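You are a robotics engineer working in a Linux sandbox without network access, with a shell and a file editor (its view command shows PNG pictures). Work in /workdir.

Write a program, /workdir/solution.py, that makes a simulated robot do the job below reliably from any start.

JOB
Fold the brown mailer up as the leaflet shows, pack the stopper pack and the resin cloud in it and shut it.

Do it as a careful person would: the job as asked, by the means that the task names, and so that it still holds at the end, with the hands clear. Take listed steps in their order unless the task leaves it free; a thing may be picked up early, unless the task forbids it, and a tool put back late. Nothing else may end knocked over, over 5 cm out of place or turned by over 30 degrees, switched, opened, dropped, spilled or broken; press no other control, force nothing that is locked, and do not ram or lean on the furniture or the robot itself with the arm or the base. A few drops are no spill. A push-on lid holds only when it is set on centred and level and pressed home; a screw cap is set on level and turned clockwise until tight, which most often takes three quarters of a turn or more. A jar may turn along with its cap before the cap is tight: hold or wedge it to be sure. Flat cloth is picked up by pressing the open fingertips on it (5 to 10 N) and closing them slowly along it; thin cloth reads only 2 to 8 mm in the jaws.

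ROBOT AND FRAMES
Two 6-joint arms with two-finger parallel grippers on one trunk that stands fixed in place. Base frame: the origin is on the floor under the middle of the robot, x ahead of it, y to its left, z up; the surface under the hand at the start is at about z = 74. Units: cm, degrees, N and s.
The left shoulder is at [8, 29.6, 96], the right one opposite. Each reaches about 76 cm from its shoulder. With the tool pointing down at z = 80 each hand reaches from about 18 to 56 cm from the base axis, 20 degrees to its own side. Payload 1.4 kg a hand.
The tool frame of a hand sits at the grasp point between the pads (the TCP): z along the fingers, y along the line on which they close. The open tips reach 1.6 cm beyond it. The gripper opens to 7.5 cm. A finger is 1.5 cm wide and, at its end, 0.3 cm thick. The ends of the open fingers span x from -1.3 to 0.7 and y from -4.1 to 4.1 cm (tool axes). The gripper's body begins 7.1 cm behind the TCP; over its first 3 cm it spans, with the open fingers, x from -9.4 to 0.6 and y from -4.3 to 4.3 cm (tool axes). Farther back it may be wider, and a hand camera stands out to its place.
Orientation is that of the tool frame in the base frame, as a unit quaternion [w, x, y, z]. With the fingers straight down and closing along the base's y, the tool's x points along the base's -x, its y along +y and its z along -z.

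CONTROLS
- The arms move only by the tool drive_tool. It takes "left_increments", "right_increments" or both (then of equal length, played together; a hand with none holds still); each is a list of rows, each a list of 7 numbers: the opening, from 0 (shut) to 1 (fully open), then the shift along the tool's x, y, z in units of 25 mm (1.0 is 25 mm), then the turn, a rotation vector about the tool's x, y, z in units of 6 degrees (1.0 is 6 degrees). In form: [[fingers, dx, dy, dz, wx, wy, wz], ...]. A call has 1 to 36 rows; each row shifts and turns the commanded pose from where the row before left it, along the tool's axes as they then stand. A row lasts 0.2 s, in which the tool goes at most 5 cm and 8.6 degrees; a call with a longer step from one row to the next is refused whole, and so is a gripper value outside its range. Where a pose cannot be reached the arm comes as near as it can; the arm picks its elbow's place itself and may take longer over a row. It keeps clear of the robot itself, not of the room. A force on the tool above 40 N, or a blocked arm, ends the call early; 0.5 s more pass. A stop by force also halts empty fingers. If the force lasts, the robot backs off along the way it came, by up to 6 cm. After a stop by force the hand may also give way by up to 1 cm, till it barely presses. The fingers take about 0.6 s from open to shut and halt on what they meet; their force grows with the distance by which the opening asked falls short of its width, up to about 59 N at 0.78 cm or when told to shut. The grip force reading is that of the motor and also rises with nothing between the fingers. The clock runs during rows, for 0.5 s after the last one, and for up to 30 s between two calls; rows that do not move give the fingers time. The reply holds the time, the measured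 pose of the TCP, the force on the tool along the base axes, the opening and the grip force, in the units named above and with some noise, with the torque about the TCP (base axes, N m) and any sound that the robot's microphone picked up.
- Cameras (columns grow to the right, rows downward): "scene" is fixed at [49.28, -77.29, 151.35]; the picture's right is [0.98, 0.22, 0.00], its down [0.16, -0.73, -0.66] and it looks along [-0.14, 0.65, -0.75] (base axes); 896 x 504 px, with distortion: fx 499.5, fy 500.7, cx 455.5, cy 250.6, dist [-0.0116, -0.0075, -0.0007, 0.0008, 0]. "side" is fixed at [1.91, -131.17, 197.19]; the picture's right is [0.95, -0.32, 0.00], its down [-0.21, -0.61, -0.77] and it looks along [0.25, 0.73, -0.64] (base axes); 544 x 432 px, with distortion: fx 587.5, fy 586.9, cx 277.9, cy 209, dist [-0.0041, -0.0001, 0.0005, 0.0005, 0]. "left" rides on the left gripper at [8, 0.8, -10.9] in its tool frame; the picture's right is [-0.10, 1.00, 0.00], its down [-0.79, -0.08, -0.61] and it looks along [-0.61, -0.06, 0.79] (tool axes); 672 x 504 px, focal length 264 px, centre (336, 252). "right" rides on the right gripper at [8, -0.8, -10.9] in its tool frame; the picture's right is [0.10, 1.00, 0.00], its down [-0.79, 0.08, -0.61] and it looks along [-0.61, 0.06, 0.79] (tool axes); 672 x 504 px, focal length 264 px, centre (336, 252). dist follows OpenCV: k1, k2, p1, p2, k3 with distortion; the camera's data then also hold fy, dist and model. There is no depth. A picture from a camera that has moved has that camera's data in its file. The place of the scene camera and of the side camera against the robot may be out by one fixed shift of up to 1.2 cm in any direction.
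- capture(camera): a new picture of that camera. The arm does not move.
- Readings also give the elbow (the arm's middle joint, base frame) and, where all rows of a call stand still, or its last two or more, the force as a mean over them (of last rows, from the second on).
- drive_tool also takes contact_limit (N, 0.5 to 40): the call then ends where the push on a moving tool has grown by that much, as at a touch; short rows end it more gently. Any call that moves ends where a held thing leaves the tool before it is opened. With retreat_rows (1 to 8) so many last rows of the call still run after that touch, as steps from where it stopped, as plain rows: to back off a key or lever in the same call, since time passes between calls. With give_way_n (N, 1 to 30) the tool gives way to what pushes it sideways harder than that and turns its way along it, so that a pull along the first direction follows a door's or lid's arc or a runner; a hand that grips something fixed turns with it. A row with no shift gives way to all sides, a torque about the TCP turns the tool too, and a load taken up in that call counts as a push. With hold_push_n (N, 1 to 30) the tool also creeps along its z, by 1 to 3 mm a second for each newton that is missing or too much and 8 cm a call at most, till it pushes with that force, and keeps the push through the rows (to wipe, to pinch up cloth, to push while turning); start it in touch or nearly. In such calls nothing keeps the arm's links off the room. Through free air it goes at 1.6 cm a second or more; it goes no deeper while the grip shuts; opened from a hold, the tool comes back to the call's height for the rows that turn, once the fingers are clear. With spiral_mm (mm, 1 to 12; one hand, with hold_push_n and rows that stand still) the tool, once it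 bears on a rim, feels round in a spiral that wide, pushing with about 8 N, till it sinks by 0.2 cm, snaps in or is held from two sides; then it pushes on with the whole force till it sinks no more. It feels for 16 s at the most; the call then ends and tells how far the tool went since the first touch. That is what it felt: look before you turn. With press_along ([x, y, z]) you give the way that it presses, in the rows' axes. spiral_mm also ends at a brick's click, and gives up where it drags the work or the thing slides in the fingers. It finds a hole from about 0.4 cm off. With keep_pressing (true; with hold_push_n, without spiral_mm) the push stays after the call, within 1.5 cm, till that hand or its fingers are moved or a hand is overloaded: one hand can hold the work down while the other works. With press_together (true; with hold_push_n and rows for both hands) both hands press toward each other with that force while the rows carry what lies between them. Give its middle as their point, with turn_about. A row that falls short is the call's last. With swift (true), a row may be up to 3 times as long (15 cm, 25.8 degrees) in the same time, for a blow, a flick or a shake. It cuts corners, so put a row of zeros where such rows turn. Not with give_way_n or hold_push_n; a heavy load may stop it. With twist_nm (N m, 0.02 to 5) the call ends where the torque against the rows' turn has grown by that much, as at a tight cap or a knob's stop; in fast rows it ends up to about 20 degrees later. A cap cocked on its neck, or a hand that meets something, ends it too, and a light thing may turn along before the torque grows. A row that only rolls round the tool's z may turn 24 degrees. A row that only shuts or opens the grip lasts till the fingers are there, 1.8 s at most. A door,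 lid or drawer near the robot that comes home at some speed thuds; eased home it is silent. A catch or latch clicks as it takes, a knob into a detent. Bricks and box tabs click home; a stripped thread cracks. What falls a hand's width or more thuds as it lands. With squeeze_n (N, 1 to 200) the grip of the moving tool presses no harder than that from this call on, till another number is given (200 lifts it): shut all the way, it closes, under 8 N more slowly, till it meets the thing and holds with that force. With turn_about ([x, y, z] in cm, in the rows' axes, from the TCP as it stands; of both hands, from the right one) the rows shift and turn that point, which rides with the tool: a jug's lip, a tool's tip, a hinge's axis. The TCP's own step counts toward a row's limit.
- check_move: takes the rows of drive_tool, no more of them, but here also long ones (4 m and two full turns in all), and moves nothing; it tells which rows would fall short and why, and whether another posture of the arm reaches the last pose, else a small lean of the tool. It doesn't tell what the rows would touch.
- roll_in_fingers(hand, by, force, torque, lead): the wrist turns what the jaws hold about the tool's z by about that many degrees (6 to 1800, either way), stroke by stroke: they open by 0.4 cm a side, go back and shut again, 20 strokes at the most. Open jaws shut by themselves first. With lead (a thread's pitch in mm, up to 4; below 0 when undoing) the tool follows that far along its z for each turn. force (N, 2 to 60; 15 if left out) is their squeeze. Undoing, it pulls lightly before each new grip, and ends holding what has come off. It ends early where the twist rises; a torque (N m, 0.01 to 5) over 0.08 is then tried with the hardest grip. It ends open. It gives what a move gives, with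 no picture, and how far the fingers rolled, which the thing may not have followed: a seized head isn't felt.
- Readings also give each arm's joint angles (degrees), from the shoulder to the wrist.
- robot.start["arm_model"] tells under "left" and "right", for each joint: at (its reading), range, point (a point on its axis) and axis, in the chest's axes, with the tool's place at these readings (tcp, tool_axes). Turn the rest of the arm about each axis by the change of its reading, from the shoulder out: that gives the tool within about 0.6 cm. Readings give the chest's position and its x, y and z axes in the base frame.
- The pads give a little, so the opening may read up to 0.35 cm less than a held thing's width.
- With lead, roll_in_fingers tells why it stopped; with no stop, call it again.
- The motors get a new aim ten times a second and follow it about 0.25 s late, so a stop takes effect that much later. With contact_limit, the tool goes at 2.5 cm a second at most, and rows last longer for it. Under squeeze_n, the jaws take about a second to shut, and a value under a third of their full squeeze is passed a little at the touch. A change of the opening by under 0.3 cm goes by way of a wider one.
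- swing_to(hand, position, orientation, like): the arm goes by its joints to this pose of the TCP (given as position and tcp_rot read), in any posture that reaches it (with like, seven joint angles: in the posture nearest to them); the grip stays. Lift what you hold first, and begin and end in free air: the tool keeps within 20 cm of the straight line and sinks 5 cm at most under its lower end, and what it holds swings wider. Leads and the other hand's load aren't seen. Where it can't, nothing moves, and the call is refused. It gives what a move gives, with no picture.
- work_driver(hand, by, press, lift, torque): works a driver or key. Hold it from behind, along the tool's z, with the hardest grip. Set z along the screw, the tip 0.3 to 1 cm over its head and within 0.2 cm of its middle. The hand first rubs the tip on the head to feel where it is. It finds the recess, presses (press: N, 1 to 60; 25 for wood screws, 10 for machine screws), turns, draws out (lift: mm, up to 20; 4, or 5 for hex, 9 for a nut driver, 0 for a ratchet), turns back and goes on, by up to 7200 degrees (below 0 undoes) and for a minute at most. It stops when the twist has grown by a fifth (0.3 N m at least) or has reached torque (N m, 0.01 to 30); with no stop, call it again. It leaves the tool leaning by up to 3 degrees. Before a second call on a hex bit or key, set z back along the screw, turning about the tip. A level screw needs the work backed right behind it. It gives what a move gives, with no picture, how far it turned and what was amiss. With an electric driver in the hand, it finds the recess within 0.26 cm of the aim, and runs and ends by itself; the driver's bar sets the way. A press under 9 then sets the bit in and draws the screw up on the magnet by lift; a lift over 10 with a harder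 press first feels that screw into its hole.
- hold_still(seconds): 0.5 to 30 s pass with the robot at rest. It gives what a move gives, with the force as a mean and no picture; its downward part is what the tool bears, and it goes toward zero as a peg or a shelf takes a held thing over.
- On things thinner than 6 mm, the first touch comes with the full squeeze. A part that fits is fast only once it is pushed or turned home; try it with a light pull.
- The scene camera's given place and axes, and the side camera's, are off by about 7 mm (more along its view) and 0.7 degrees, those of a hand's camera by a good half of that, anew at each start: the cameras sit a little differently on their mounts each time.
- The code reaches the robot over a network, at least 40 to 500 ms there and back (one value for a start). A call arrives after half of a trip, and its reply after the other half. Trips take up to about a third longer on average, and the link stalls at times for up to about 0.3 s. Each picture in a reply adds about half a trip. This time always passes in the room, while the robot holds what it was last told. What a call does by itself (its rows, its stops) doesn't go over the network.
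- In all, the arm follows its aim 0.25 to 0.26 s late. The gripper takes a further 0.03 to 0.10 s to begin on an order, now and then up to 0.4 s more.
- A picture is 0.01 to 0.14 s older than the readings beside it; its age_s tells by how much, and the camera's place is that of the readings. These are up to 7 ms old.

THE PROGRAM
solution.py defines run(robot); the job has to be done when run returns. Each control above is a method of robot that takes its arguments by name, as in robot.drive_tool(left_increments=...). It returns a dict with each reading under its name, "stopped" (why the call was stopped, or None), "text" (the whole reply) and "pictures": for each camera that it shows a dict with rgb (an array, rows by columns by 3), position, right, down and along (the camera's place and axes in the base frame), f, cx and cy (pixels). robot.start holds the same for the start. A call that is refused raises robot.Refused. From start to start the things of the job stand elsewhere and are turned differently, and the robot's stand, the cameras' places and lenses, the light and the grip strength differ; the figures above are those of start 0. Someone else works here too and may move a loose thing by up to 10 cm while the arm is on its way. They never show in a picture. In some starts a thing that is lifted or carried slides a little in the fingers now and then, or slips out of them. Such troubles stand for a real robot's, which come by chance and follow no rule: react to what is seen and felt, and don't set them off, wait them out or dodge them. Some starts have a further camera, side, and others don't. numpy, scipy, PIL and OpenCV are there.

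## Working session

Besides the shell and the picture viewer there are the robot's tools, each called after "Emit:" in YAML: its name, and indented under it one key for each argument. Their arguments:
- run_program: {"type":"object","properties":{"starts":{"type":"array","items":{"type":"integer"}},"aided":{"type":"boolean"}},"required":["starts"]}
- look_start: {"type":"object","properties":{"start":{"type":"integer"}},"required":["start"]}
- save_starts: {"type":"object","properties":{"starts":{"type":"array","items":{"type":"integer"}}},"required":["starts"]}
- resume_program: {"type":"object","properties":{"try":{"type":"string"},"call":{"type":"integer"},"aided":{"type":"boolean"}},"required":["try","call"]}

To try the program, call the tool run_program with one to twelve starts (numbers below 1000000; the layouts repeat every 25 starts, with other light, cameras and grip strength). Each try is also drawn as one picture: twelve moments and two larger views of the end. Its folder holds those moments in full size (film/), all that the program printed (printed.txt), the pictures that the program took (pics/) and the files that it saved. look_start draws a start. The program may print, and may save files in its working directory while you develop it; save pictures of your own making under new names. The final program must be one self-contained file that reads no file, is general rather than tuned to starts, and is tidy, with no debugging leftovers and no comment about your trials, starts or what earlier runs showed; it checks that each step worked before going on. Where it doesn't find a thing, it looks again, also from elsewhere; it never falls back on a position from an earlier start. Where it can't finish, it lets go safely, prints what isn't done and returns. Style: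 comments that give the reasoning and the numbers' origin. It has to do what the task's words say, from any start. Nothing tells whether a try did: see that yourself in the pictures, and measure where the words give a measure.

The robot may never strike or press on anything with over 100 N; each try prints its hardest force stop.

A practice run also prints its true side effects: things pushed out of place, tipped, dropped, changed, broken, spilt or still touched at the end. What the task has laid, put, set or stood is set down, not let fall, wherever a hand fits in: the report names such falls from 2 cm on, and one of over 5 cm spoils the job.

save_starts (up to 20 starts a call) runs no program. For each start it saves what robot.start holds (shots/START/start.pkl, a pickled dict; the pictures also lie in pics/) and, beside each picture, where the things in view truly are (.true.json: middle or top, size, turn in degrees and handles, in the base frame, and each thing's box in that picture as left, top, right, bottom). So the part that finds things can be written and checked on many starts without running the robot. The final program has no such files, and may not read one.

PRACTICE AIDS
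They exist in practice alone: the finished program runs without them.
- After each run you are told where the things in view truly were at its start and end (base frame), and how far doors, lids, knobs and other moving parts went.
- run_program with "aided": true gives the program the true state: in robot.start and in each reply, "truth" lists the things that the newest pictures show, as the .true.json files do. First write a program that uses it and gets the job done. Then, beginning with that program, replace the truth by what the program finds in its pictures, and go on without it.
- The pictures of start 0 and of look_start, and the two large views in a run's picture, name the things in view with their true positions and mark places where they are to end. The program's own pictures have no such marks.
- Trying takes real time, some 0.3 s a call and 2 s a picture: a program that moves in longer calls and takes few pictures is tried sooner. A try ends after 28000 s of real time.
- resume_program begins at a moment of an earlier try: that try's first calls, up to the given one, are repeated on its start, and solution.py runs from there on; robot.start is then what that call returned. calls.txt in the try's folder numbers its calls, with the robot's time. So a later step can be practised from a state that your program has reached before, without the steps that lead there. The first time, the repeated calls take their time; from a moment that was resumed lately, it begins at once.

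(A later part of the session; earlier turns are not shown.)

```bash
cd /workdir && wc -l src/* && cat src/a_base.py src/b_cam.py
```

```text
  173 src/a_base.py
   37 src/b_cam.py
  151 src/c_model.py
  215 src/d_fit.py
  118 src/e_state.py
  154 src/f_rig.py
  119 src/g_find.py
  223 src/h_paths.py
  248 src/i_bench.py
  175 src/j_items.py
  299 src/k_fold.py
   46 src/l_run.py
 1958 total
import re
from typing import NamedTuple

import numpy as np
import cv2
from scipy.optimize import least_squares
from scipy.spatial.transform import Rotation

HANDS = ("left", "right")
UP = np.array([0.0, 0.0, 1.0])
TIP = 1.6 * UP  # the middle of the fingertips in the tool frame


def vec(*a):
    return np.array(a, float)


def unit(v):
    v = np.asarray(v, float)
    return v / np.linalg.norm(v)


def rot(axis, deg):
    """Rotation matrix about an axis."""
    return cv2.Rodrigues(unit(axis) * np.radians(deg))[0]


def rotvec(R):
    """Rotation vector of a matrix, in degrees."""
    return np.degrees(Rotation.from_matrix(R).as_rotvec())


def from_rotvec(w):
    return cv2.Rodrigues(np.radians(np.asarray(w, float)))[0]


def rx(a):
    return rot((1, 0, 0), a)


def ry(a):
    return rot((0, 1, 0), a)


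def rz(a):
    return rot((0, 0, 1), a)


def pose(p=(0, 0, 0), R=None):
    T = np.eye(4)
    T[:3, 3] = p
    if R is not None:
        T[:3, :3] = R
    return T


def inv(T):
    R = T[:3, :3].T
    return pose(-R @ T[:3, 3], R)


def apply(T, pts):
    return np.asarray(pts, float) @ T[:3, :3].T + T[:3, 3]


def between(A, B, s):
    """The pose a share s of the way from A to B."""
    w = rotvec(A[:3, :3].T @ B[:3, :3])
    return pose(A[:3, 3] + s * (B[:3, 3] - A[:3, 3]), A[:3, :3] @ from_rotvec(s * w))


def nudged(T, x):
    """A pose shifted by x[:3] and turned about its own origin by x[3:6], along the outer axes."""
    return pose(T[:3, 3] + x[:3], from_rotvec(x[3:6]) @ T[:3, :3])


def pose_change(A, B):
    return np.concatenate([B[:3, 3] - A[:3, 3], rotvec(B[:3, :3] @ A[:3, :3].T)])


def wrap(a):
    return (a + 180.0) % 360.0 - 180.0


def sind(a):
    return np.sin(np.radians(a))


def cosd(a):
    return np.cos(np.radians(a))


def atan2d(y, x):
    return np.degrees(np.arctan2(y, x))


# Link lengths and joint ranges as robot.start["arm_model"] gives them.
ARM_BASE = {"left": vec(6, 30, 96), "right": vec(6, -30, 96)}
UPPER_ARM, FOREARM, FOREARM_BEND = 26.4, np.hypot(24.5, 6.0), atan2d(6.0, 24.5)
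WRIST_LINK = 7.4
WRIST_IN_TOOL = vec(-4.4, 0, -16.63)
TOOL_AT_ZERO = np.array([[0, 0, 1], [0, 1, 0], [-1, 0, 0]], float)
JOINT_LOW = vec(-148, -88, -88, -88, -88, -118)
JOINT_HIGH = vec(148, 118, 85, 88, 88, 118)


def joints_for(hand, T):
    """Elbow-up joint angles for a tool pose, and the least room (degrees) to any limit."""
    w = apply(T, WRIST_IN_TOOL) - ARM_BASE[hand]
    a1 = atan2d(w[1], w[0])
    M = rz(-a1) @ T[:3, :3] @ TOOL_AT_ZERO.T
    pitch = atan2d(-M[2, 0], M[0, 0])
    a5 = np.degrees(np.arcsin(np.clip(M[1, 0], -1, 1)))
    a6 = atan2d(-M[1, 2], M[1, 1])
    r = np.hypot(w[0], w[1]) - 2.0 - WRIST_LINK * cosd(pitch)
    z = w[2] + WRIST_LINK * sind(pitch)
    d = np.hypot(r, z)
    c = (d * d - UPPER_ARM ** 2 - FOREARM ** 2) / (2 * UPPER_ARM * FOREARM)
    bend = np.degrees(np.arccos(np.clip(c, -1, 1)))
    a2 = 90 - atan2d(z, r) - atan2d(FOREARM * sind(bend), UPPER_ARM + FOREARM * cosd(bend))
    a3 = bend - 90 + FOREARM_BEND
    q = vec(a1, a2, a3, pitch - a2 - a3, a5, a6)
    room = min((q - JOINT_LOW).min(), (JOINT_HIGH - q).min(), 6.0 * (UPPER_ARM + FOREARM - d))
    return q, room


def tool_pose(reply, hand):
    w, x, y, z = reply[hand + "_tcp_rot"]
    return pose(reply[hand + "_position"], Rotation.from_quat([x, y, z, w]).as_matrix())


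def arm_chain(hand, q):
    """Tool pose for joint angles, with a point on each joint's axis and that axis."""
    R1 = rz(q[0])
    R2 = R1 @ ry(q[1])
    R3 = R2 @ ry(q[2])
    R4 = R3 @ ry(q[3])
    R5 = R4 @ rz(q[4])
    R = R5 @ rx(q[5]) @ TOOL_AT_ZERO
    shoulder = ARM_BASE[hand] + 2.0 * R1[:, 0]
    elbow = shoulder + UPPER_ARM * R2[:, 2]
    pitch = elbow + R3 @ (24.5, 0, 6.0)
    wrist = pitch + WRIST_LINK * R4[:, 0]
    points = np.array([ARM_BASE[hand], shoulder, elbow, pitch, wrist, wrist])
    axes = np.array([UP, R1[:, 1], R1[:, 1], R1[:, 1], R4[:, 2], R5[:, 0]])
    return pose(wrist - R @ WRIST_IN_TOOL, R), points, axes


def within_reach(hand, T, margin):
    """The nearest pose that leaves the joints a margin; the fingertips' place counts more than the lean."""
    q, room = joints_for(hand, T)
    if room >= margin:
        return T
    low, high = JOINT_LOW + margin, JOINT_HIGH - margin
    low[2] = FOREARM_BEND - 80 + margin  # the elbow stays bent

    def error(q):
        return pose_change(T @ pose(TIP), arm_chain(hand, q)[0] @ pose(TIP)) * (1, 1, 1, 0.06, 0.06, 0.06)

    return arm_chain(hand, least_squares(error, np.clip(q, low, high), bounds=(low, high), max_nfev=12).x)[0]


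JOINT_STIFFNESS = vec(250, 280, 250, 35, 14, 11)  # N m per radian, from force readings against lag


def pushing(hand, T, force, point):
    """The pose to command so that the soft arm, held at T, exerts a force with a point of its tool."""
    _, points, axes = arm_chain(hand, joints_for(hand, T)[0])
    p = apply(T, point)
    J = np.cross(axes, p - points)
    bend = J @ force / 100 / JOINT_STIFFNESS
    R = from_rotvec(np.degrees(bend @ axes)) @ T[:3, :3]
    return pose(p + bend @ J - R @ point, R)


class Picture:
    """A picture with its camera: T is the camera's pose (x right, y down, z along)."""

    def __init__(self, camera, data, readings):
        self.camera, self.readings = camera, readings
        self.rgb = np.ascontiguousarray(data["rgb"], np.uint8)
        self.h, self.w = self.rgb.shape[:2]
        u, _, vt = np.linalg.svd(np.array([data["right"], data["down"], data["along"]], float).T)
        self.T = pose(data["position"], u @ vt)
        self.read = tool_pose(readings, camera) if camera in HANDS else self.T
        self.f = vec(data["f"], data.get("fy", data["f"]))
        self.c = vec(data["cx"], data["cy"])
        self.dist = np.array(data.get("dist", np.zeros(5)), float)

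    def pixels(self, P):
        """Pixels of points given in the camera's frame."""
        z = np.maximum(P[..., 2], 0.5)
        x, y = np.clip(P[..., 0] / z, -20, 20), np.clip(P[..., 1] / z, -20, 20)
        if self.dist.any():
            k1, k2, p1, p2, k3 = self.dist
            r2 = np.minimum(x * x + y * y, 2.0)
            k = 1 + r2 * (k1 + r2 * (k2 + r2 * k3))
            x, y = (x * k + 2 * p1 * x * y + p2 * (r2 + 2 * x * x),
                    y * k + p1 * (r2 + 2 * y * y) + 2 * p2 * x * y)
        return np.stack([x, y], -1) * self.f + self.c - 0.5

    def project(self, P, T=None):
        return self.pixels(apply(inv(self.T if T is None else T), P))

    def on_plane(self, uv, z):
        """Where the rays through pixels meet a level plane."""
        K = np.array([[self.f[0], 0, self.c[0] - 0.5], [0, self.f[1], self.c[1] - 0.5], [0, 0, 1]])
        xy = cv2.undistortPoints(np.asarray(uv, float).reshape(-1, 1, 2), K, self.dist)[:, 0]
        rays = np.c_[xy, np.ones(len(xy))] @ self.T[:3, :3].T
        return (self.T[:3, 3] + rays * (z - self.T[2, 3]) / np.minimum(rays[:, 2:], -1e-3))[:, :2]
```

```bash
cd /workdir && cat src/c_model.py src/d_fit.py
```

```text
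BOARD = 0.3


def build_panels():
    """The blank lying flat: u to its right, v toward the lid, origin under the floor's middle.

    name -> (parent, point on the crease, way the panel sticks out, outline, free edges)."""
    def mirrored(half):
        return half + [(-u, v) for u, v in half[::-1]]

    def both_ends(half):
        return half + [(u, -v) for u, v in half[::-1]]

    notch = [(1.05 * cosd(a), -11.4 + 1.05 * sind(a)) for a in (0, 36, 72)]
    corner = [(5.2 + 2 * cosd(a), 25.0 + 2 * sind(a)) for a in (0, 30, 60, 90)]
    panels = {
        "floor": (None, (0, 0), (0, 1), mirrored([(8.84, -5.15), (8.84, 5.15)]), []),
        "front": ("floor", (0, -5.15), (0, -1), mirrored([(8.6, -5.15), (8.6, -11.4)] + notch), range(1, 8)),
        "back": ("floor", (0, 5.15), (0, 1), mirrored([(8.6, 5.15), (8.6, 11.45)]), []),
        "lid": ("back", (0, 11.45), (0, 1), mirrored([(7.7, 11.45), (7.7, 21.43)]), []),
        "tuck": ("lid", (0, 21.43), (0, 1), mirrored([(7.2, 21.43)] + corner), range(9)),
    }
    ear = [(8.5, 5.32), (12.7, 5.32), (13.0, 5.7), (13.0, 9.8), (10.6, 11.0), (8.5, 11.12)]
    wing = [(7.7, 11.6), (8.6, 11.7), (10.0, 12.4), (11.5, 13.8), (12.9, 15.9), (12.9, 18.8), (7.7, 20.9)]
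    for side, s in (("L", -1), ("R", 1)):
        for name, parent, outline, free in (
                ("front_ear", "front", [(u, -v) for u, v in ear], range(5)),
                ("back_ear", "back", ear, range(5)),
                ("wing", "lid", wing, range(6)),
                ("outer", "floor", both_ends([(8.84, 5.15), (15.14, 5.15)]), (0, 2)),
                ("top", "outer" + side, both_ends([(15.14, 4.8), (15.81, 4.8)]), (0, 2)),
                ("inner", "top" + side, both_ends([(15.81, 4.77), (21.9, 4.5)]), range(3))):
            panels[name + side] = (parent, (s * outline[0][0], 0), (s, 0), [(s * u, v) for u, v in outline], free)
    return {name: (parent, vec(*at, BOARD / 2), vec(*out, 0), np.array(outline, float), list(free))
            for name, (parent, at, out, outline, free) in panels.items()}


PANELS = build_panels()
CREASES = list(PANELS)[1:]


def panel_poses(angles):
    """For each panel the motion from its flat place to its folded one (box frame)."""
    poses = {}
    for name, (parent, at, out, _, _) in PANELS.items():
        if parent is None:
            poses[name] = np.eye(4)
        else:
            R = rot((out[1], -out[0], 0), angles.get(name, 0.0))
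            poses[name] = poses[parent] @ pose(at - R @ at, R)
    return poses


def inside(outline, pts):
    """Which points lie in a polygon."""
    a, b = outline[:, None], np.roll(outline, -1, 0)[:, None]
    x, y = pts[:, 0], pts[:, 1]
    spans = (a[..., 1] > y) != (b[..., 1] > y)
    cross = a[..., 0] + (y - a[..., 1]) * (b[..., 0] - a[..., 0]) / (b[..., 1] - a[..., 1] + 1e-12)
    return (spans & (x < cross)).sum(0) % 2 == 1


def edge_samples(name, spacing=0.45):
    """Points along a panel's outline, their outward normals, and the panel beyond (-1 at a cut edge)."""
    outline, free = PANELS[name][3:]
    following = np.roll(outline, -1, 0)
    turn = np.sign(np.sum(outline[:, 0] * following[:, 1] - outline[:, 1] * following[:, 0]))
    pts, normals, cut = [], [], []
    for i, (a, b) in enumerate(zip(outline, following)):
        n = int(np.linalg.norm(b - a) / spacing)
        d = unit(b - a)
        for k in range(n):
            pts.append((*(a + (b - a) * (k + 0.5) / n), BOARD / 2))
            normals.append((turn * d[1], -turn * d[0], 0))
            cut.append(i in free)
    pts, normals, cut = np.array(pts), np.array(normals), np.array(cut)
    covers = np.array([inside(panel[3], pts + 0.2 * normals) for panel in PANELS.values()])
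    use = cut | covers.any(0)
    return pts[use], normals[use], np.where(cut, -1, covers.argmax(0))[use]


EDGES = {name: edge_samples(name) for name in PANELS}


def block(xs, ys, zs):
    return np.array([(x, y, z) for x in xs for y in ys for z in zs], float)


def surface_points(angles):
    """Points 2 cm apart all over the mailer (box frame)."""
    flat = block(range(-21, 22, 2), np.arange(-10.7, 27, 1.95), (BOARD / 2,))
    return np.vstack([apply(T, flat[inside(PANELS[name][3], flat)]) for name, T in panel_poses(angles).items()])


# A finger's cross sections from the tip back (tool z, least x, greatest x, thickness).
FINGER = [(1.6, -0.5, 0.5, 0.3), (-1.0, -2.9, 0.6, 0.85), (-3.0, -5.1, 0.7, 1.9),
          (-4.3, -9.3, 0.7, 2.9), (-6.5, -9.3, 0.7, 2.9)]


def gripper_pieces(gap):
    """Convex pieces of the gripper in the tool frame."""
    pieces = [block((-9.4, 0.7), (-4.5, 4.5), (-8.3, -5.4)), block((-7.4, -1.4), (-3, 3), (-19.5, -8.3))]
    for s in (-1, 1):
        rings = [block((x0, x1), (s * gap / 2, s * (gap / 2 + t)), (z,)) for z, x0, x1, t in FINGER]
        pieces += [np.vstack(pair) for pair in zip(rings, rings[1:])]
    return pieces


def arm_capsules(hand, T):
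    """The arm's links, wrist motors and camera as (end, end, radius) in the base frame."""
    _, P, A = arm_chain(hand, joints_for(hand, T)[0])
    lift = np.cross(unit(P[3] - P[2]), A[2])
    return [(P[1], P[2], 4.0), (P[2], P[2] + 5.5 * lift, 4.5), (P[2] + 5.5 * lift, P[3], 3.8),
            (P[3], P[4] + 6 * A[4], 3.8), (P[4] + 3 * A[4], P[4] + 7 * A[4], 3.6),
            (*apply(T, [(-4.4, 0, -9), (-4.4, 0, -17)]), 3.3),
            (*apply(T, [(-1.5, 0, -11.8), (8, 0, -11.8)]), 0.8),
            (*apply(T, [(8.4, -0.8, -11.8), (8.4, 0.8, -11.8)]), 1.8)]


def segment_gaps(A, B):
    """Least distances between two lists of capsules, as a table."""
    s = np.linspace(0, 1, 9)[:, None, None]
    a0, a1, ra = (np.array(c) for c in zip(*A))
    b0, b1, rb = (np.array(c) for c in zip(*B))
    p = (a0 + s * (a1 - a0))[:, :, None] - b0
    d = b1 - b0
    t = np.clip((p * d).sum(-1) / (d * d).sum(-1), 0, 1)
    return np.linalg.norm(p - t[..., None] * d, axis=-1).min(0) - ra[:, None] - rb


def hand_capsules(T):
    palm = [(*apply(T, [(x, -3, -6.5), (x, 3, -6.5)]), 2.0) for x in (-7.6, -4.4, -1.2)]
    return palm + [(*apply(T, [(0, 0, 1.0), (x, 0, -4.5)]), 0.7) for x in (0, -6.5)]


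def spheres(capsules):
    a, b, r = (np.array(c) for c in zip(*capsules))
    return np.vstack([a, (a + b) / 2, b]), np.tile(r, 3)


PLATE = vec(-5, -38, 82), vec(16, 38, 89.3)  # opposite corners


def self_clearance(poses):
    """How near the arms come to each other and to the plate that carries them."""
    bodies = [arm_capsules(hand, T) + hand_capsules(T) for hand, T in poses.items()]
    pts, radii = spheres([capsule for body in bodies for capsule in body[2:]])
    plate = (np.linalg.norm(pts - np.clip(pts, *PLATE), axis=1) - radii).min()
    return min(plate, segment_gaps(*bodies).min()) if len(bodies) == 2 else plate


# Where a hand's camera sits on the tool, from the task's figures (mean of the given camera data).
CAMERA_MOUNT = {"left": pose((8.0, 0.78, -10.93), from_rotvec((-28.41, -31.38, 91.76))),
                "right": pose((8.0, -0.78, -10.93), from_rotvec((-30.57, -27.71, 81.14)))}
TIP_MARK = vec(0.42, 0.2, 1.56)  # the corner of a fingertip that ends its outline in the picture


def log_colours(rgb, blur=0.8):
    return np.log(cv2.GaussianBlur(rgb.astype(np.float32), (0, 0), blur) + 8.0)


def sample(image, uv):
    uv = np.asarray(uv, np.float32)
    flat = uv.reshape(-1, 1, 2) if uv.ndim == 2 else uv
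    out = cv2.remap(image, flat, None, cv2.INTER_LINEAR, borderMode=cv2.BORDER_REPLICATE)
    return out[:, 0] if uv.ndim == 2 else out


def fingertip_pixel(pic, guess):
    """End of the dark finger that enters the window round the guess from below, or None."""
    zoom, half = 4, 30
    x0, y0 = np.round(guess).astype(int) - half
    grey = pic.rgb[y0:y0 + 2 * half, x0:x0 + 2 * half, 0].astype(np.float32)
    grey = cv2.resize(cv2.GaussianBlur(grey, (0, 0), 0.5), None, fx=zoom, fy=zoom, interpolation=cv2.INTER_CUBIC)
    light, dark = np.percentile(grey, 60), np.percentile(grey, 2)
    found = None
    for _ in range(2):
        mask = cv2.morphologyEx((grey < 0.55 * light + 0.45 * dark).astype(np.uint8), cv2.MORPH_OPEN,
                                cv2.getStructuringElement(cv2.MORPH_ELLIPSE, (13, 13)))
        labels = cv2.connectedComponents(mask)[1]
        bottom = labels[-1][labels[-1] > 0]
        if not len(bottom):
            return None
        ys, xs = np.nonzero(labels == np.bincount(bottom).argmax())
        top = ys.min()
        end = ys < top + 3 * zoom
        width = np.count_nonzero(ys == top + 8 * zoom) / zoom
        if top < 6 * zoom or not 7 < width < 16:
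            return None
        x = int(xs[end].mean())
        around = grey[top - 5 * zoom:top - 2 * zoom, max(x - 6 * zoom, 0):x + 6 * zoom]
        light, dark = np.median(around), np.median(grey[ys, xs][ys < top + 12 * zoom])
        if light < 1.4 * dark or around.min() < 0.75 * light:
            return None
        found = vec(x0 + (xs[end].mean() + 0.5) / zoom - 0.5, y0 + top / zoom - 0.5)
    return found


def mount_shift(pic, hand, gap):
    """How far the camera sits off its nominal place, from where it sees both open fingertips."""
    marks = np.array([TIP_MARK * (1, s, 1) + (0, s * gap / 2, 0) for s in (-1, 1)])
    seen = [fingertip_pixel(pic, uv) for uv in pic.project(marks, CAMERA_MOUNT[hand])]
    if any(uv is None for uv in seen):
        return None

    def error(shift):
        return (pic.project(marks, pose(shift) @ CAMERA_MOUNT[hand]) - seen).ravel()

    fit = least_squares(error, np.zeros(3))
    return fit.x if np.abs(fit.fun).max() < 2.0 and np.linalg.norm(fit.x) < 1.8 else None


def hidden_by_panels(pts, owners, eye, poses):
    """Which points (box frame) lie behind another panel as seen from the eye."""
    hidden = np.zeros(len(pts), bool)
    for k, name in enumerate(PANELS):
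        back = inv(poses[name])
        p, e = apply(back, pts), apply(back, eye)
        hp, he = p[:, 2] - BOARD / 2, e[2] - BOARD / 2
        test = (hp * he < 0) & (np.abs(hp) > 0.2) & (owners != k)
        if test.any():
            hit = p[test] + (e - p[test]) * (hp[test] / (hp[test] - he))[:, None]
            hidden[test] |= inside(PANELS[name][3], hit)
    return hidden


def chroma(rgb, blur):
    """Red against green, green against blue, and brightness, all as logarithms."""
    logs = log_colours(rgb, blur)
    return logs[..., 0] - logs[..., 1], logs[..., 1] - logs[..., 2], logs.mean(2)


def table_tint(pictures):
    """The table's chroma in one camera: a common one with the card's, 0.11 redder and yellower, beside it."""
    counts = 0
    for pic in pictures:
        red, yellow, light = chroma(pic.rgb, 1.5)
        use = light > np.percentile(light, 90) - 0.6
        counts += np.histogram2d(red[use], yellow[use], 70, [(-0.2, 0.5)] * 2)[0]
    counts = cv2.GaussianBlur(counts, (0, 0), 1.2)
    pairs = counts[:-11, :-11] * counts[11:, 11:]
    return (np.array(np.unravel_index(pairs.argmax(), pairs.shape)) + 0.5) / 100 - 0.2


class View:
    """A picture made ready for finding things; pieces are the convex parts of the robot that hide them."""

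    def __init__(self, pic, tint, pieces):
        self.pic, self.tint = pic, tint
        red, yellow, light = chroma(pic.rgb, 0.8)
        # Brightness, and brownness weighted up since shadows leave it alone (table 0, card 0.5).
        self.features = np.dstack([light, 3 * (red - tint[0]) + 1.5 * (yellow - tint[1])]).astype(np.float32)
        self.blocked = np.zeros((pic.h, pic.w), np.uint8)
        for piece, margin in pieces:
            P = apply(inv(pic.T), piece)
            ahead, behind = P[P[:, 2] > 1][:, None], P[P[:, 2] <= 1]
            if len(ahead):
                cut = ahead + (behind - ahead) * ((ahead[..., 2] - 1) / (ahead[..., 2] - behind[:, 2]))[..., None]
                P = np.vstack([*ahead, *cut])
                hull = cv2.convexHull(pic.pixels(P).astype(np.int32))
                cv2.fillConvexPoly(self.blocked, hull, 1)
                width = 2 * margin * pic.f[0] / max(np.linalg.norm(P, axis=1).mean(), 5.0)
                cv2.polylines(self.blocked, [hull], True, 1, int(width) + 4)

    def coloured(self, kind):
        """Where the picture has the colour of the table, the card or one of the items."""
        red, yellow, light = chroma(self.pic.rgb, 1.5 if kind in ("table", "card") else 0.8)
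        red, yellow, light = red - self.tint[0], yellow - self.tint[1], light - np.percentile(light, 90)
        if kind == "table":
            return (np.abs(red) < 0.055) & (yellow > -0.055) & (yellow < 0.16) & (light > -0.9)
        if kind == "card":
            return (red > 0.055) & (red < 0.3) & (np.abs(yellow - red) < 0.1) & (light > -1.3)
        if kind == "resin cloud":
            return (red < -0.2) & (yellow < -0.1) & (light > -1.3)
        return (yellow < -0.2) & (red > 0.07 + 0.35 * yellow) & (red - yellow > np.clip(-0.6 * light, 0, 0.55))

    def shows(self, uv):
        ok = (uv > 4).all(1) & (uv < (self.pic.w - 5, self.pic.h - 5)).all(1)
        at = uv[ok].astype(int)
        ok[ok] = self.blocked[at[:, 1], at[:, 0]] == 0
        return ok

    def visible_edges(self, camera, angles):
        """Points on the cut edges and outline folds that a camera (its pose in the box frame) sees."""
        poses, eye = panel_poses(angles), camera[:3, 3]
        eyes = np.array([apply(inv(T), eye) for T in poses.values()])
        parts = []
        for k, name in enumerate(PANELS):
            pts, normals, beyond = EDGES[name]
            facing = (eyes[k] - pts)[:, 2] / np.linalg.norm(eyes[k] - pts, axis=1)
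            use = ((beyond < 0) | (eyes[beyond, 2] * facing < 0)) & (np.abs(facing) > 0.15)
            local, out = (pts + np.sign(facing)[:, None] * UP * BOARD / 2)[use], normals[use]
            parts.append((np.full(len(local), k), local,
                          *(apply(poses[name], local + d) for d in (0, -0.45 * out, 0.1 * np.cross(UP, out)))))
        owner, local, P, within, along = (np.concatenate(a) for a in zip(*parts))
        uv = self.pic.project(P, camera)
        tangent = self.pic.project(along, camera) - uv
        normal = tangent[:, ::-1] * (1, -1) / (np.linalg.norm(tangent, axis=1, keepdims=True) + 1e-9)
        normal *= np.sign(np.sum(normal * (uv - self.pic.project(within, camera)), 1))[:, None]
        ok = self.shows(uv) & (apply(inv(camera), P)[:, 2] > 2.0)
        ok &= ~hidden_by_panels(P, owner, eye, poses) & ~hidden_by_panels(within, owner, eye, poses)
        return owner[ok], local[ok], uv[ok], normal[ok]

    def edge_scores(self, uv, normal, reach):
        """Along each normal: how much each place looks like the end of an even cardboard face."""
        steps = np.arange(-reach - 7, reach + 8)
        at = uv[:, None] + steps[:, None] * normal[:, None]
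        f = sample(self.features, at)
        n = len(steps)

        def shifted(k):
            return f[:, 7 + k:n - 7 + k]

        step = np.linalg.norm(shifted(1) - shifted(-1) + 0.5 * (shifted(2) - shifted(-2)), axis=2)
        rough = np.linalg.norm(shifted(-6) - shifted(-3), axis=2)
        darker = np.maximum(shifted(-4)[..., 0] - shifted(-1)[..., 0], 0) * (shifted(1)[..., 0] > shifted(-1)[..., 0])
        brown = np.clip((shifted(-3)[..., 1] + shifted(-4)[..., 1]) * 2.85 - 1.05, 0.02, 1)
        free = sample(self.blocked, at)[:, 7:n - 7] == 0
        return step / (step + 0.25) * np.exp(-(rough / 0.3) ** 2 - (darker / 0.1) ** 2) * brown * free


def fit_edges(view, camera, angles, prior, reaches, start):
    """Fit a change x (camera pose in the box frame, then crease angles) to the edges in a view.

    Returns x, its covariance, and for each panel how many edge points matched and were expected."""
    def place(x):
        return nudged(camera, x), {name: angles[name] + d for name, d in zip(CREASES, x[6:])}

    x = start
    info = firm = np.linalg.inv(prior)
    matched, expected = np.zeros(len(PANELS)), np.zeros(len(PANELS))
    for reach in reaches:
        owner, local, uv, normal = view.visible_edges(*place(x))
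        if not len(owner):
            break
        scores = view.edge_scores(uv, normal, reach)
        # The three best peaks on each normal stay candidates, placed to a fraction of a pixel.
        before, mid, after = scores[:, :-2], scores[:, 1:-1], scores[:, 2:]
        peaks = np.where((mid >= before) & (mid > after) & (mid > 0.15), mid, 0)
        fine = np.clip((after - before) / (2 * (2 * mid - before - after) + 1e-9), -0.5, 0.5)
        best = np.argsort(-peaks, 1)[:, :3]
        peaks = np.take_along_axis(peaks, best, 1)
        spots = np.take_along_axis(np.arange(1 - reach, reach) + fine, best, 1)

        def offsets(x):
            moved, folded = place(x)
            poses = np.array(list(panel_poses(folded).values()))
            P = np.einsum("nij,nj->ni", poses[owner, :3, :3], local) + poses[owner, :3, 3]
            return np.sum((view.pic.project(P, moved) - uv) * normal, 1)

        J = np.array([offsets(x + 0.01 * e) / 0.01 for e in np.eye(len(x))]).T
        dx = np.zeros(len(x))
        for scale in np.maximum(reach * vec(0.8, 0.6, 0.45, 0.3, 0.22, 0.15), 1.0):
            w = peaks ** 2 * np.exp(-0.5 * ((spots - (J @ dx)[:, None]) / scale) ** 2)
            total = w.sum(1)
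            target = (w * spots).sum(1) / (total + 1e-12)
            # Neighbouring points share their errors, so each counts a sixth.
            weight = total / (total + 0.03) / scale ** 2 / 6
            info = J.T @ (J * weight[:, None]) + firm
            dx = np.linalg.solve(info, J.T @ (weight * target) - firm @ x)
        x = x + dx
        hit = ((np.abs(spots - (J @ dx)[:, None]) < 1.8) & (peaks > 0.2)).any(1)
        matched, expected = np.bincount(owner, hit, len(PANELS)), np.bincount(owner, None, len(PANELS))
    return x, np.linalg.inv(info), dict(zip(PANELS, matched)), dict(zip(PANELS, expected))
```

```bash
cd /workdir && cat src/e_state.py src/f_rig.py
```

```text
TABLE_Z = 74.0
# Spread of an arm's errors: joint zeros (degrees), then the hand's and the base's seat (cm, degrees).
ARM_SPREAD = vec(1.3, 1.3, 1.3, 2.0, 2.0, 2.0, 0.15, 0.15, 0.15, 0.5, 0.5, 0.5, 0.25, 0.25, 0.4, 0.4, 0.4, 0.3)
ARM_PLAY = vec(0.12, 0.12, 0.1, 0.3, 0.3, 0.3)  # what is left from pose to pose (backlash)
FIXED_CAMERA_SPREAD = vec(1.2, 1.2, 1.2, 0.8, 0.8, 0.8)


class Estimate:
    """One Kalman filter over the arms' and cameras' errors and the mailer's pose and creases."""

    def __init__(self):
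        spreads = {"left": ARM_SPREAD, "right": ARM_SPREAD, "scene": FIXED_CAMERA_SPREAD,
                   "side": FIXED_CAMERA_SPREAD, "play": ARM_PLAY, "box": vec(2, 2, 0.01, 0.02, 0.02, 4)}
        spreads.update({name: vec(0.1) for name in CREASES})
        self.at, n = {}, 0
        for name, spread in spreads.items():
            self.at[name] = slice(n, n + len(spread))
            n += len(spread)
        self.x = np.zeros(n)
        self.P = np.diag(np.concatenate(list(spreads.values())) ** 2)
        self.mount = dict(CAMERA_MOUNT)

    def assume(self, name, value, spread):
        """Forget what was known of one part and start it afresh."""
        s = self.at[name]
        self.x[s] = value
        self.P[s, :] = self.P[:, s] = 0
        self.P[s, s] = np.diag(np.atleast_1d(spread) ** 2.0)

    def assume_box(self, T, cm, deg):
        self.assume("box", (T[0, 3], T[1, 3], 0, 0, 0, atan2d(T[1, 0], T[0, 0])), (cm, cm, 0.01, 0.02, 0.02, deg))

    def loosen(self, name, spread):
        """Allow for one part having moved."""
        s = self.at[name]
        self.P[s, s] += np.diag(np.atleast_1d(spread) ** 2.0)

    def box(self, x=None):
        b = (self.x if x is None else x)[self.at["box"]]
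        return pose(b[:3] + TABLE_Z * UP, rz(b[5]) @ from_rotvec((b[3], b[4], 0)))

    def angles(self):
        return {name: self.x[self.at[name]][0] for name in CREASES}

    def spread(self, name):
        return np.sqrt(np.diag(self.P)[self.at[name]])

    @staticmethod
    def error_model(hand, T):
        """How each of an arm's errors moves the tool at a read pose."""
        _, points, axes = arm_chain(hand, joints_for(hand, T)[0])
        p, R, O = T[:3, 3], T[:3, :3], np.zeros((3, 3))
        joints = np.hstack([np.radians(np.cross(axes, p - points)), axes]).T
        lever = np.radians(np.cross(np.eye(3), p - ARM_BASE[hand])).T
        return np.hstack([joints, np.block([[R, O], [O, R]]), np.block([[np.eye(3), lever], [O, np.eye(3)]])])

    def true_pose(self, hand, read):
        return nudged(read, self.error_model(hand, read) @ self.x[self.at[hand]])

    def read_pose(self, hand, true):
        """The reading at which the tool truly stands at a pose."""
        read = true
        for _ in range(2):
            read = nudged(true, -self.error_model(hand, read) @ self.x[self.at[hand]])
        return read

    def see(self, view, least=0.55, tries=None):
        """Learn from a view.

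        tries lists other first guesses ({crease or "box": value}); the best fit is taken.
        Returns per panel the edge points matched and expected, or None if too few match."""
        name, read = view.pic.camera, view.pic.read
        self.assume("play", 0, ARM_PLAY)
        model = self.error_model(name, read) if name in HANDS else None

        def camera(x):
            if model is None:
                return inv(self.box(x)) @ nudged(read, x[self.at[name]])
            return inv(self.box(x)) @ nudged(read, model @ x[self.at[name]] + x[self.at["play"]]) @ self.mount[name]

        n = len(self.x)
        now = camera(self.x)
        G = np.zeros((6 + len(CREASES), n))
        G[6:, n - len(CREASES):] = np.eye(len(CREASES))
        for part in (name, "play", "box"):
            for i in range(n)[self.at[part]]:
                G[:6, i] = pose_change(now, camera(self.x + 1e-3 * np.eye(n)[i])) / 1e-3
        S = G @ self.P @ G.T + 1e-8 * np.eye(len(G))
        # Search as far along the edges' normals as the present doubt about the pose calls for.
        doubt = np.sqrt(np.diag(S))
        far = view.pic.f[0] * (doubt[:3].max() / np.linalg.norm(now[:3, 3]) + np.radians(doubt[3:6].max()))
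        far = max(far, view.pic.f[0] * np.radians(doubt[6:].max()) * 8 / np.linalg.norm(now[:3, 3]))
        reaches = [r for r in (40, 25, 14) if r < 2.5 * far and (model is not None or r < 20)] + [8, 5, 4, 4]
        best = None
        for guess in tries or [{}]:
            x = self.x.copy()
            for part, value in guess.items():
                x[self.at[part]] = value
            start = np.concatenate([pose_change(now, camera(x)), (x - self.x)[-len(CREASES):]])
            fit = fit_edges(view, now, self.angles(), S, reaches, start)
            matched, expected = sum(fit[2].values()), sum(fit[3].values())
            merit = matched - 0.5 * expected - 0.5 * fit[0] @ np.linalg.solve(S, fit[0])
            if best is None or merit > best[0]:
                best = (merit, matched, expected, fit)
        _, matched, expected, (y, after, *counts) = best
        trace_fit(self, name, view, now, y, matched, expected)  # DEBUG
        if matched < max(25, least * expected):
            return None
        K = self.P @ G.T @ np.linalg.inv(S)
        step = K @ y
        # A second pass makes up for the curvature of large corrections.
        step = step + K[:, :6] @ (y[:6] - pose_change(now, camera(self.x + step)))
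        self.x = self.x + step
        self.P = self.P - K @ (S - after) @ K.T
        self.P = (self.P + self.P.T) / 2
        return counts


class Failed(Exception):
    """A step could not be done."""


FULL_GAP = 7.5


def facing(z, x):
    """Tool orientation with the fingers along z and the camera's side toward x."""
    z = unit(z)
    x = unit(np.asarray(x, float) - z * np.dot(x, z))
    return np.array([x, np.cross(z, x), z]).T


def lean(azimuth, tilt):
    """The direction that is tilted from straight down toward an azimuth."""
    return vec(sind(tilt) * cosd(azimuth), sind(tilt) * sind(azimuth), -cosd(tilt))


def tip_at(p, R, point=TIP):
    """Tool pose that puts a point of the tool (by default the middle of the tips) at p."""
    return pose(np.asarray(p, float) - R @ np.asarray(point, float), R)


class Rig:
    """The robot with its errors taken out: poses given to it and got from it are true ones."""

    def __init__(self, robot):
        self.robot = robot
        self.reply = robot.start
        self.est = Estimate()
        self.command = {h: tool_pose(self.reply, h) for h in HANDS}
        self.gap = {h: min(self.reply[h + "_finger_gap"], FULL_GAP) for h in HANDS}
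        self.shifts = {h: [] for h in HANDS}
        self.tints = {}
        self.adrift = set()  # hands whose command the robot has reset to a pose not known exactly

    def where(self, hand):
        return self.est.true_pose(hand, tool_pose(self.reply, hand))

    def aim(self, hand):
        return self.est.true_pose(hand, self.command[hand])

    def opening(self, hand):
        return self.reply[hand + "_finger_gap"]

    def force(self, hand):
        return np.array(self.reply[hand + "_force"], float)

    def move(self, paths, step=2.5, turn=7.0, settle=0, **options):
        """Lead hands through waypoints, each a pose or (pose, gap), step cm a row at most.

        The n-th waypoints of both hands are reached together."""
        paths = {h: p if isinstance(p, list) else [p] for h, p in paths.items()}
        rows = {h: [(self.command[h], self.gap[h])] for h in paths}
        for i in range(max(map(len, paths.values()))):
            legs, n = {}, 1
            for h, path in paths.items():
                A, a = B, b = rows[h][-1]
                if i < len(path):
                    B, b = path[i] if isinstance(path[i], tuple) else (path[i], None)
                    B = A if B is None else within_reach(h, self.est.read_pose(h, B), 1)
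                    b = a if b is None else b
                legs[h] = (A, a, B, b)
                d = pose_change(A, B)
                n = max(n, np.linalg.norm(d[:3]) / step, np.linalg.norm(d[3:]) / turn, abs(b - a) / (2 * step))
            n = int(np.ceil(n - 1e-6))
            for h, (A, a, B, b) in legs.items():
                rows[h] += [(between(A, B, k / n), a + (b - a) * k / n) for k in range(1, n + 1)]
        rows = {h: r[1:] + r[-1:] * settle for h, r in rows.items()}
        trace_plan(self, rows)  # DEBUG
        done, total = 0, len(next(iter(rows.values())))
        while done < total:
            calls = {}
            for h in rows:
                calls[h + "_increments"] = []
                for T, gap in rows[h][done:done + 36]:
                    D = inv(self.command[h]) @ T
                    shift, turn = D[:3, 3], rotvec(D[:3, :3])
                    # After a stop the first step can be longer than a row may be.
                    share = 1 / max(1, np.linalg.norm(shift) / 4.9, np.linalg.norm(turn) / 8.5)
                    self.command[h], self.gap[h] = between(self.command[h], T, share), gap
                    row = (np.clip(gap / FULL_GAP, 0, 1), *share * shift / 2.5, *share * turn / 6)
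                    calls[h + "_increments"].append([float(v) for v in row])
            self.reply = self.robot.drive_tool(**calls, **options)
            trace_move(self, rows)  # DEBUG
            text = self.reply["text"]
            if not self.reply["stopped"] and "out of reach" not in text:
                done += 36
                continue
            # The robot then takes up its command from where the hand has got to.
            last = re.search(r"row (\d+)", text)
            done = min(done + (int(last[1]) if last else 36), total)
            for h in rows:
                self.command[h], self.gap[h] = rows[h][done - 1]
            for h in HANDS:
                if self.reply["stopped"] or h + " hand" in text:
                    self.command[h] = tool_pose(self.reply, h)
                    self.adrift.add(h)
            # Card that gives way between the fingers is taken for a lost load; that is no reason to stop.
            if "left the tool" not in text:
                raise Failed("a move ended early: " + str(self.reply["stopped"] or "out of reach"))

    def back_off(self, hand):
        """Stop pushing, let go, and draw the fingers out the way they point."""
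        T = self.where(hand)
        out = T @ pose(-5 * UP)
        try:
            self.move({hand: [T, (None, max(self.opening(hand) + 1, 3)), pose(UP) @ out, pose(6 * UP) @ out]},
                      1.5, squeeze_n=200)
        except Failed:
            pass  # as far as it goes will do

    def regain(self, hand):
        """In free air a hand rests within 3 mm of its command, which is thus known again."""
        if hand in self.adrift:
            self.adrift.remove(hand)
            meant, self.command[hand] = self.aim(hand), tool_pose(self.reply, hand)
            self.move({hand: meant})

    def wait(self, seconds):
        for part in np.diff(np.linspace(0, seconds, int(np.ceil(seconds / 30)) + 1)):
            self.reply = self.robot.hold_still(seconds=float(part))

    def picture(self, camera):
        """A new picture, which keeps its camera's name and the robot's readings."""
        pic = Picture(camera, self.robot.capture(camera=camera)["pictures"][camera], self.reply)
        if camera in HANDS and self.opening(camera) > 7 and len(self.shifts[camera]) < 7:
            shift = mount_shift(pic, camera, self.opening(camera))
            if shift is not None:
                self.shifts[camera].append(shift)
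                self.est.mount[camera] = pose(np.median(self.shifts[camera], 0)) @ CAMERA_MOUNT[camera]
        return pic

    def view(self, pic):
        """A picture with its camera's best known pose, and blanked out where the arms were."""
        pieces = [(block(*zip(*PLATE)), 1.0)]
        ball = np.vstack([np.eye(3), -np.eye(3), block((-1, 1), (-1, 1), (-1, 1)) / 3 ** 0.5]) * 1.1
        for h in HANDS:
            T = self.est.true_pose(h, tool_pose(pic.readings, h))
            margin = 0.1 if h == pic.camera else 0.4
            pieces += [(apply(T, P), margin) for P in gripper_pieces(pic.readings[h + "_finger_gap"])]
            links = [(ARM_BASE[h] - 5 * UP, ARM_BASE[h], 4.5)] + arm_capsules(h, T)[:3 if h == pic.camera else None]
            pieces += [(np.vstack([a + r * ball, b + r * ball]), 0.3) for a, b, r in links]
            if h == pic.camera:
                pic.T = T @ self.est.mount[h]
        if pic.camera not in HANDS:
            pic.T = nudged(pic.read, self.est.x[self.est.at[pic.camera]])
        return View(pic, self.tints[pic.camera], pieces)

    def look(self, camera, **options):
        return self.est.see(self.view(self.picture(camera)), **options)
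```

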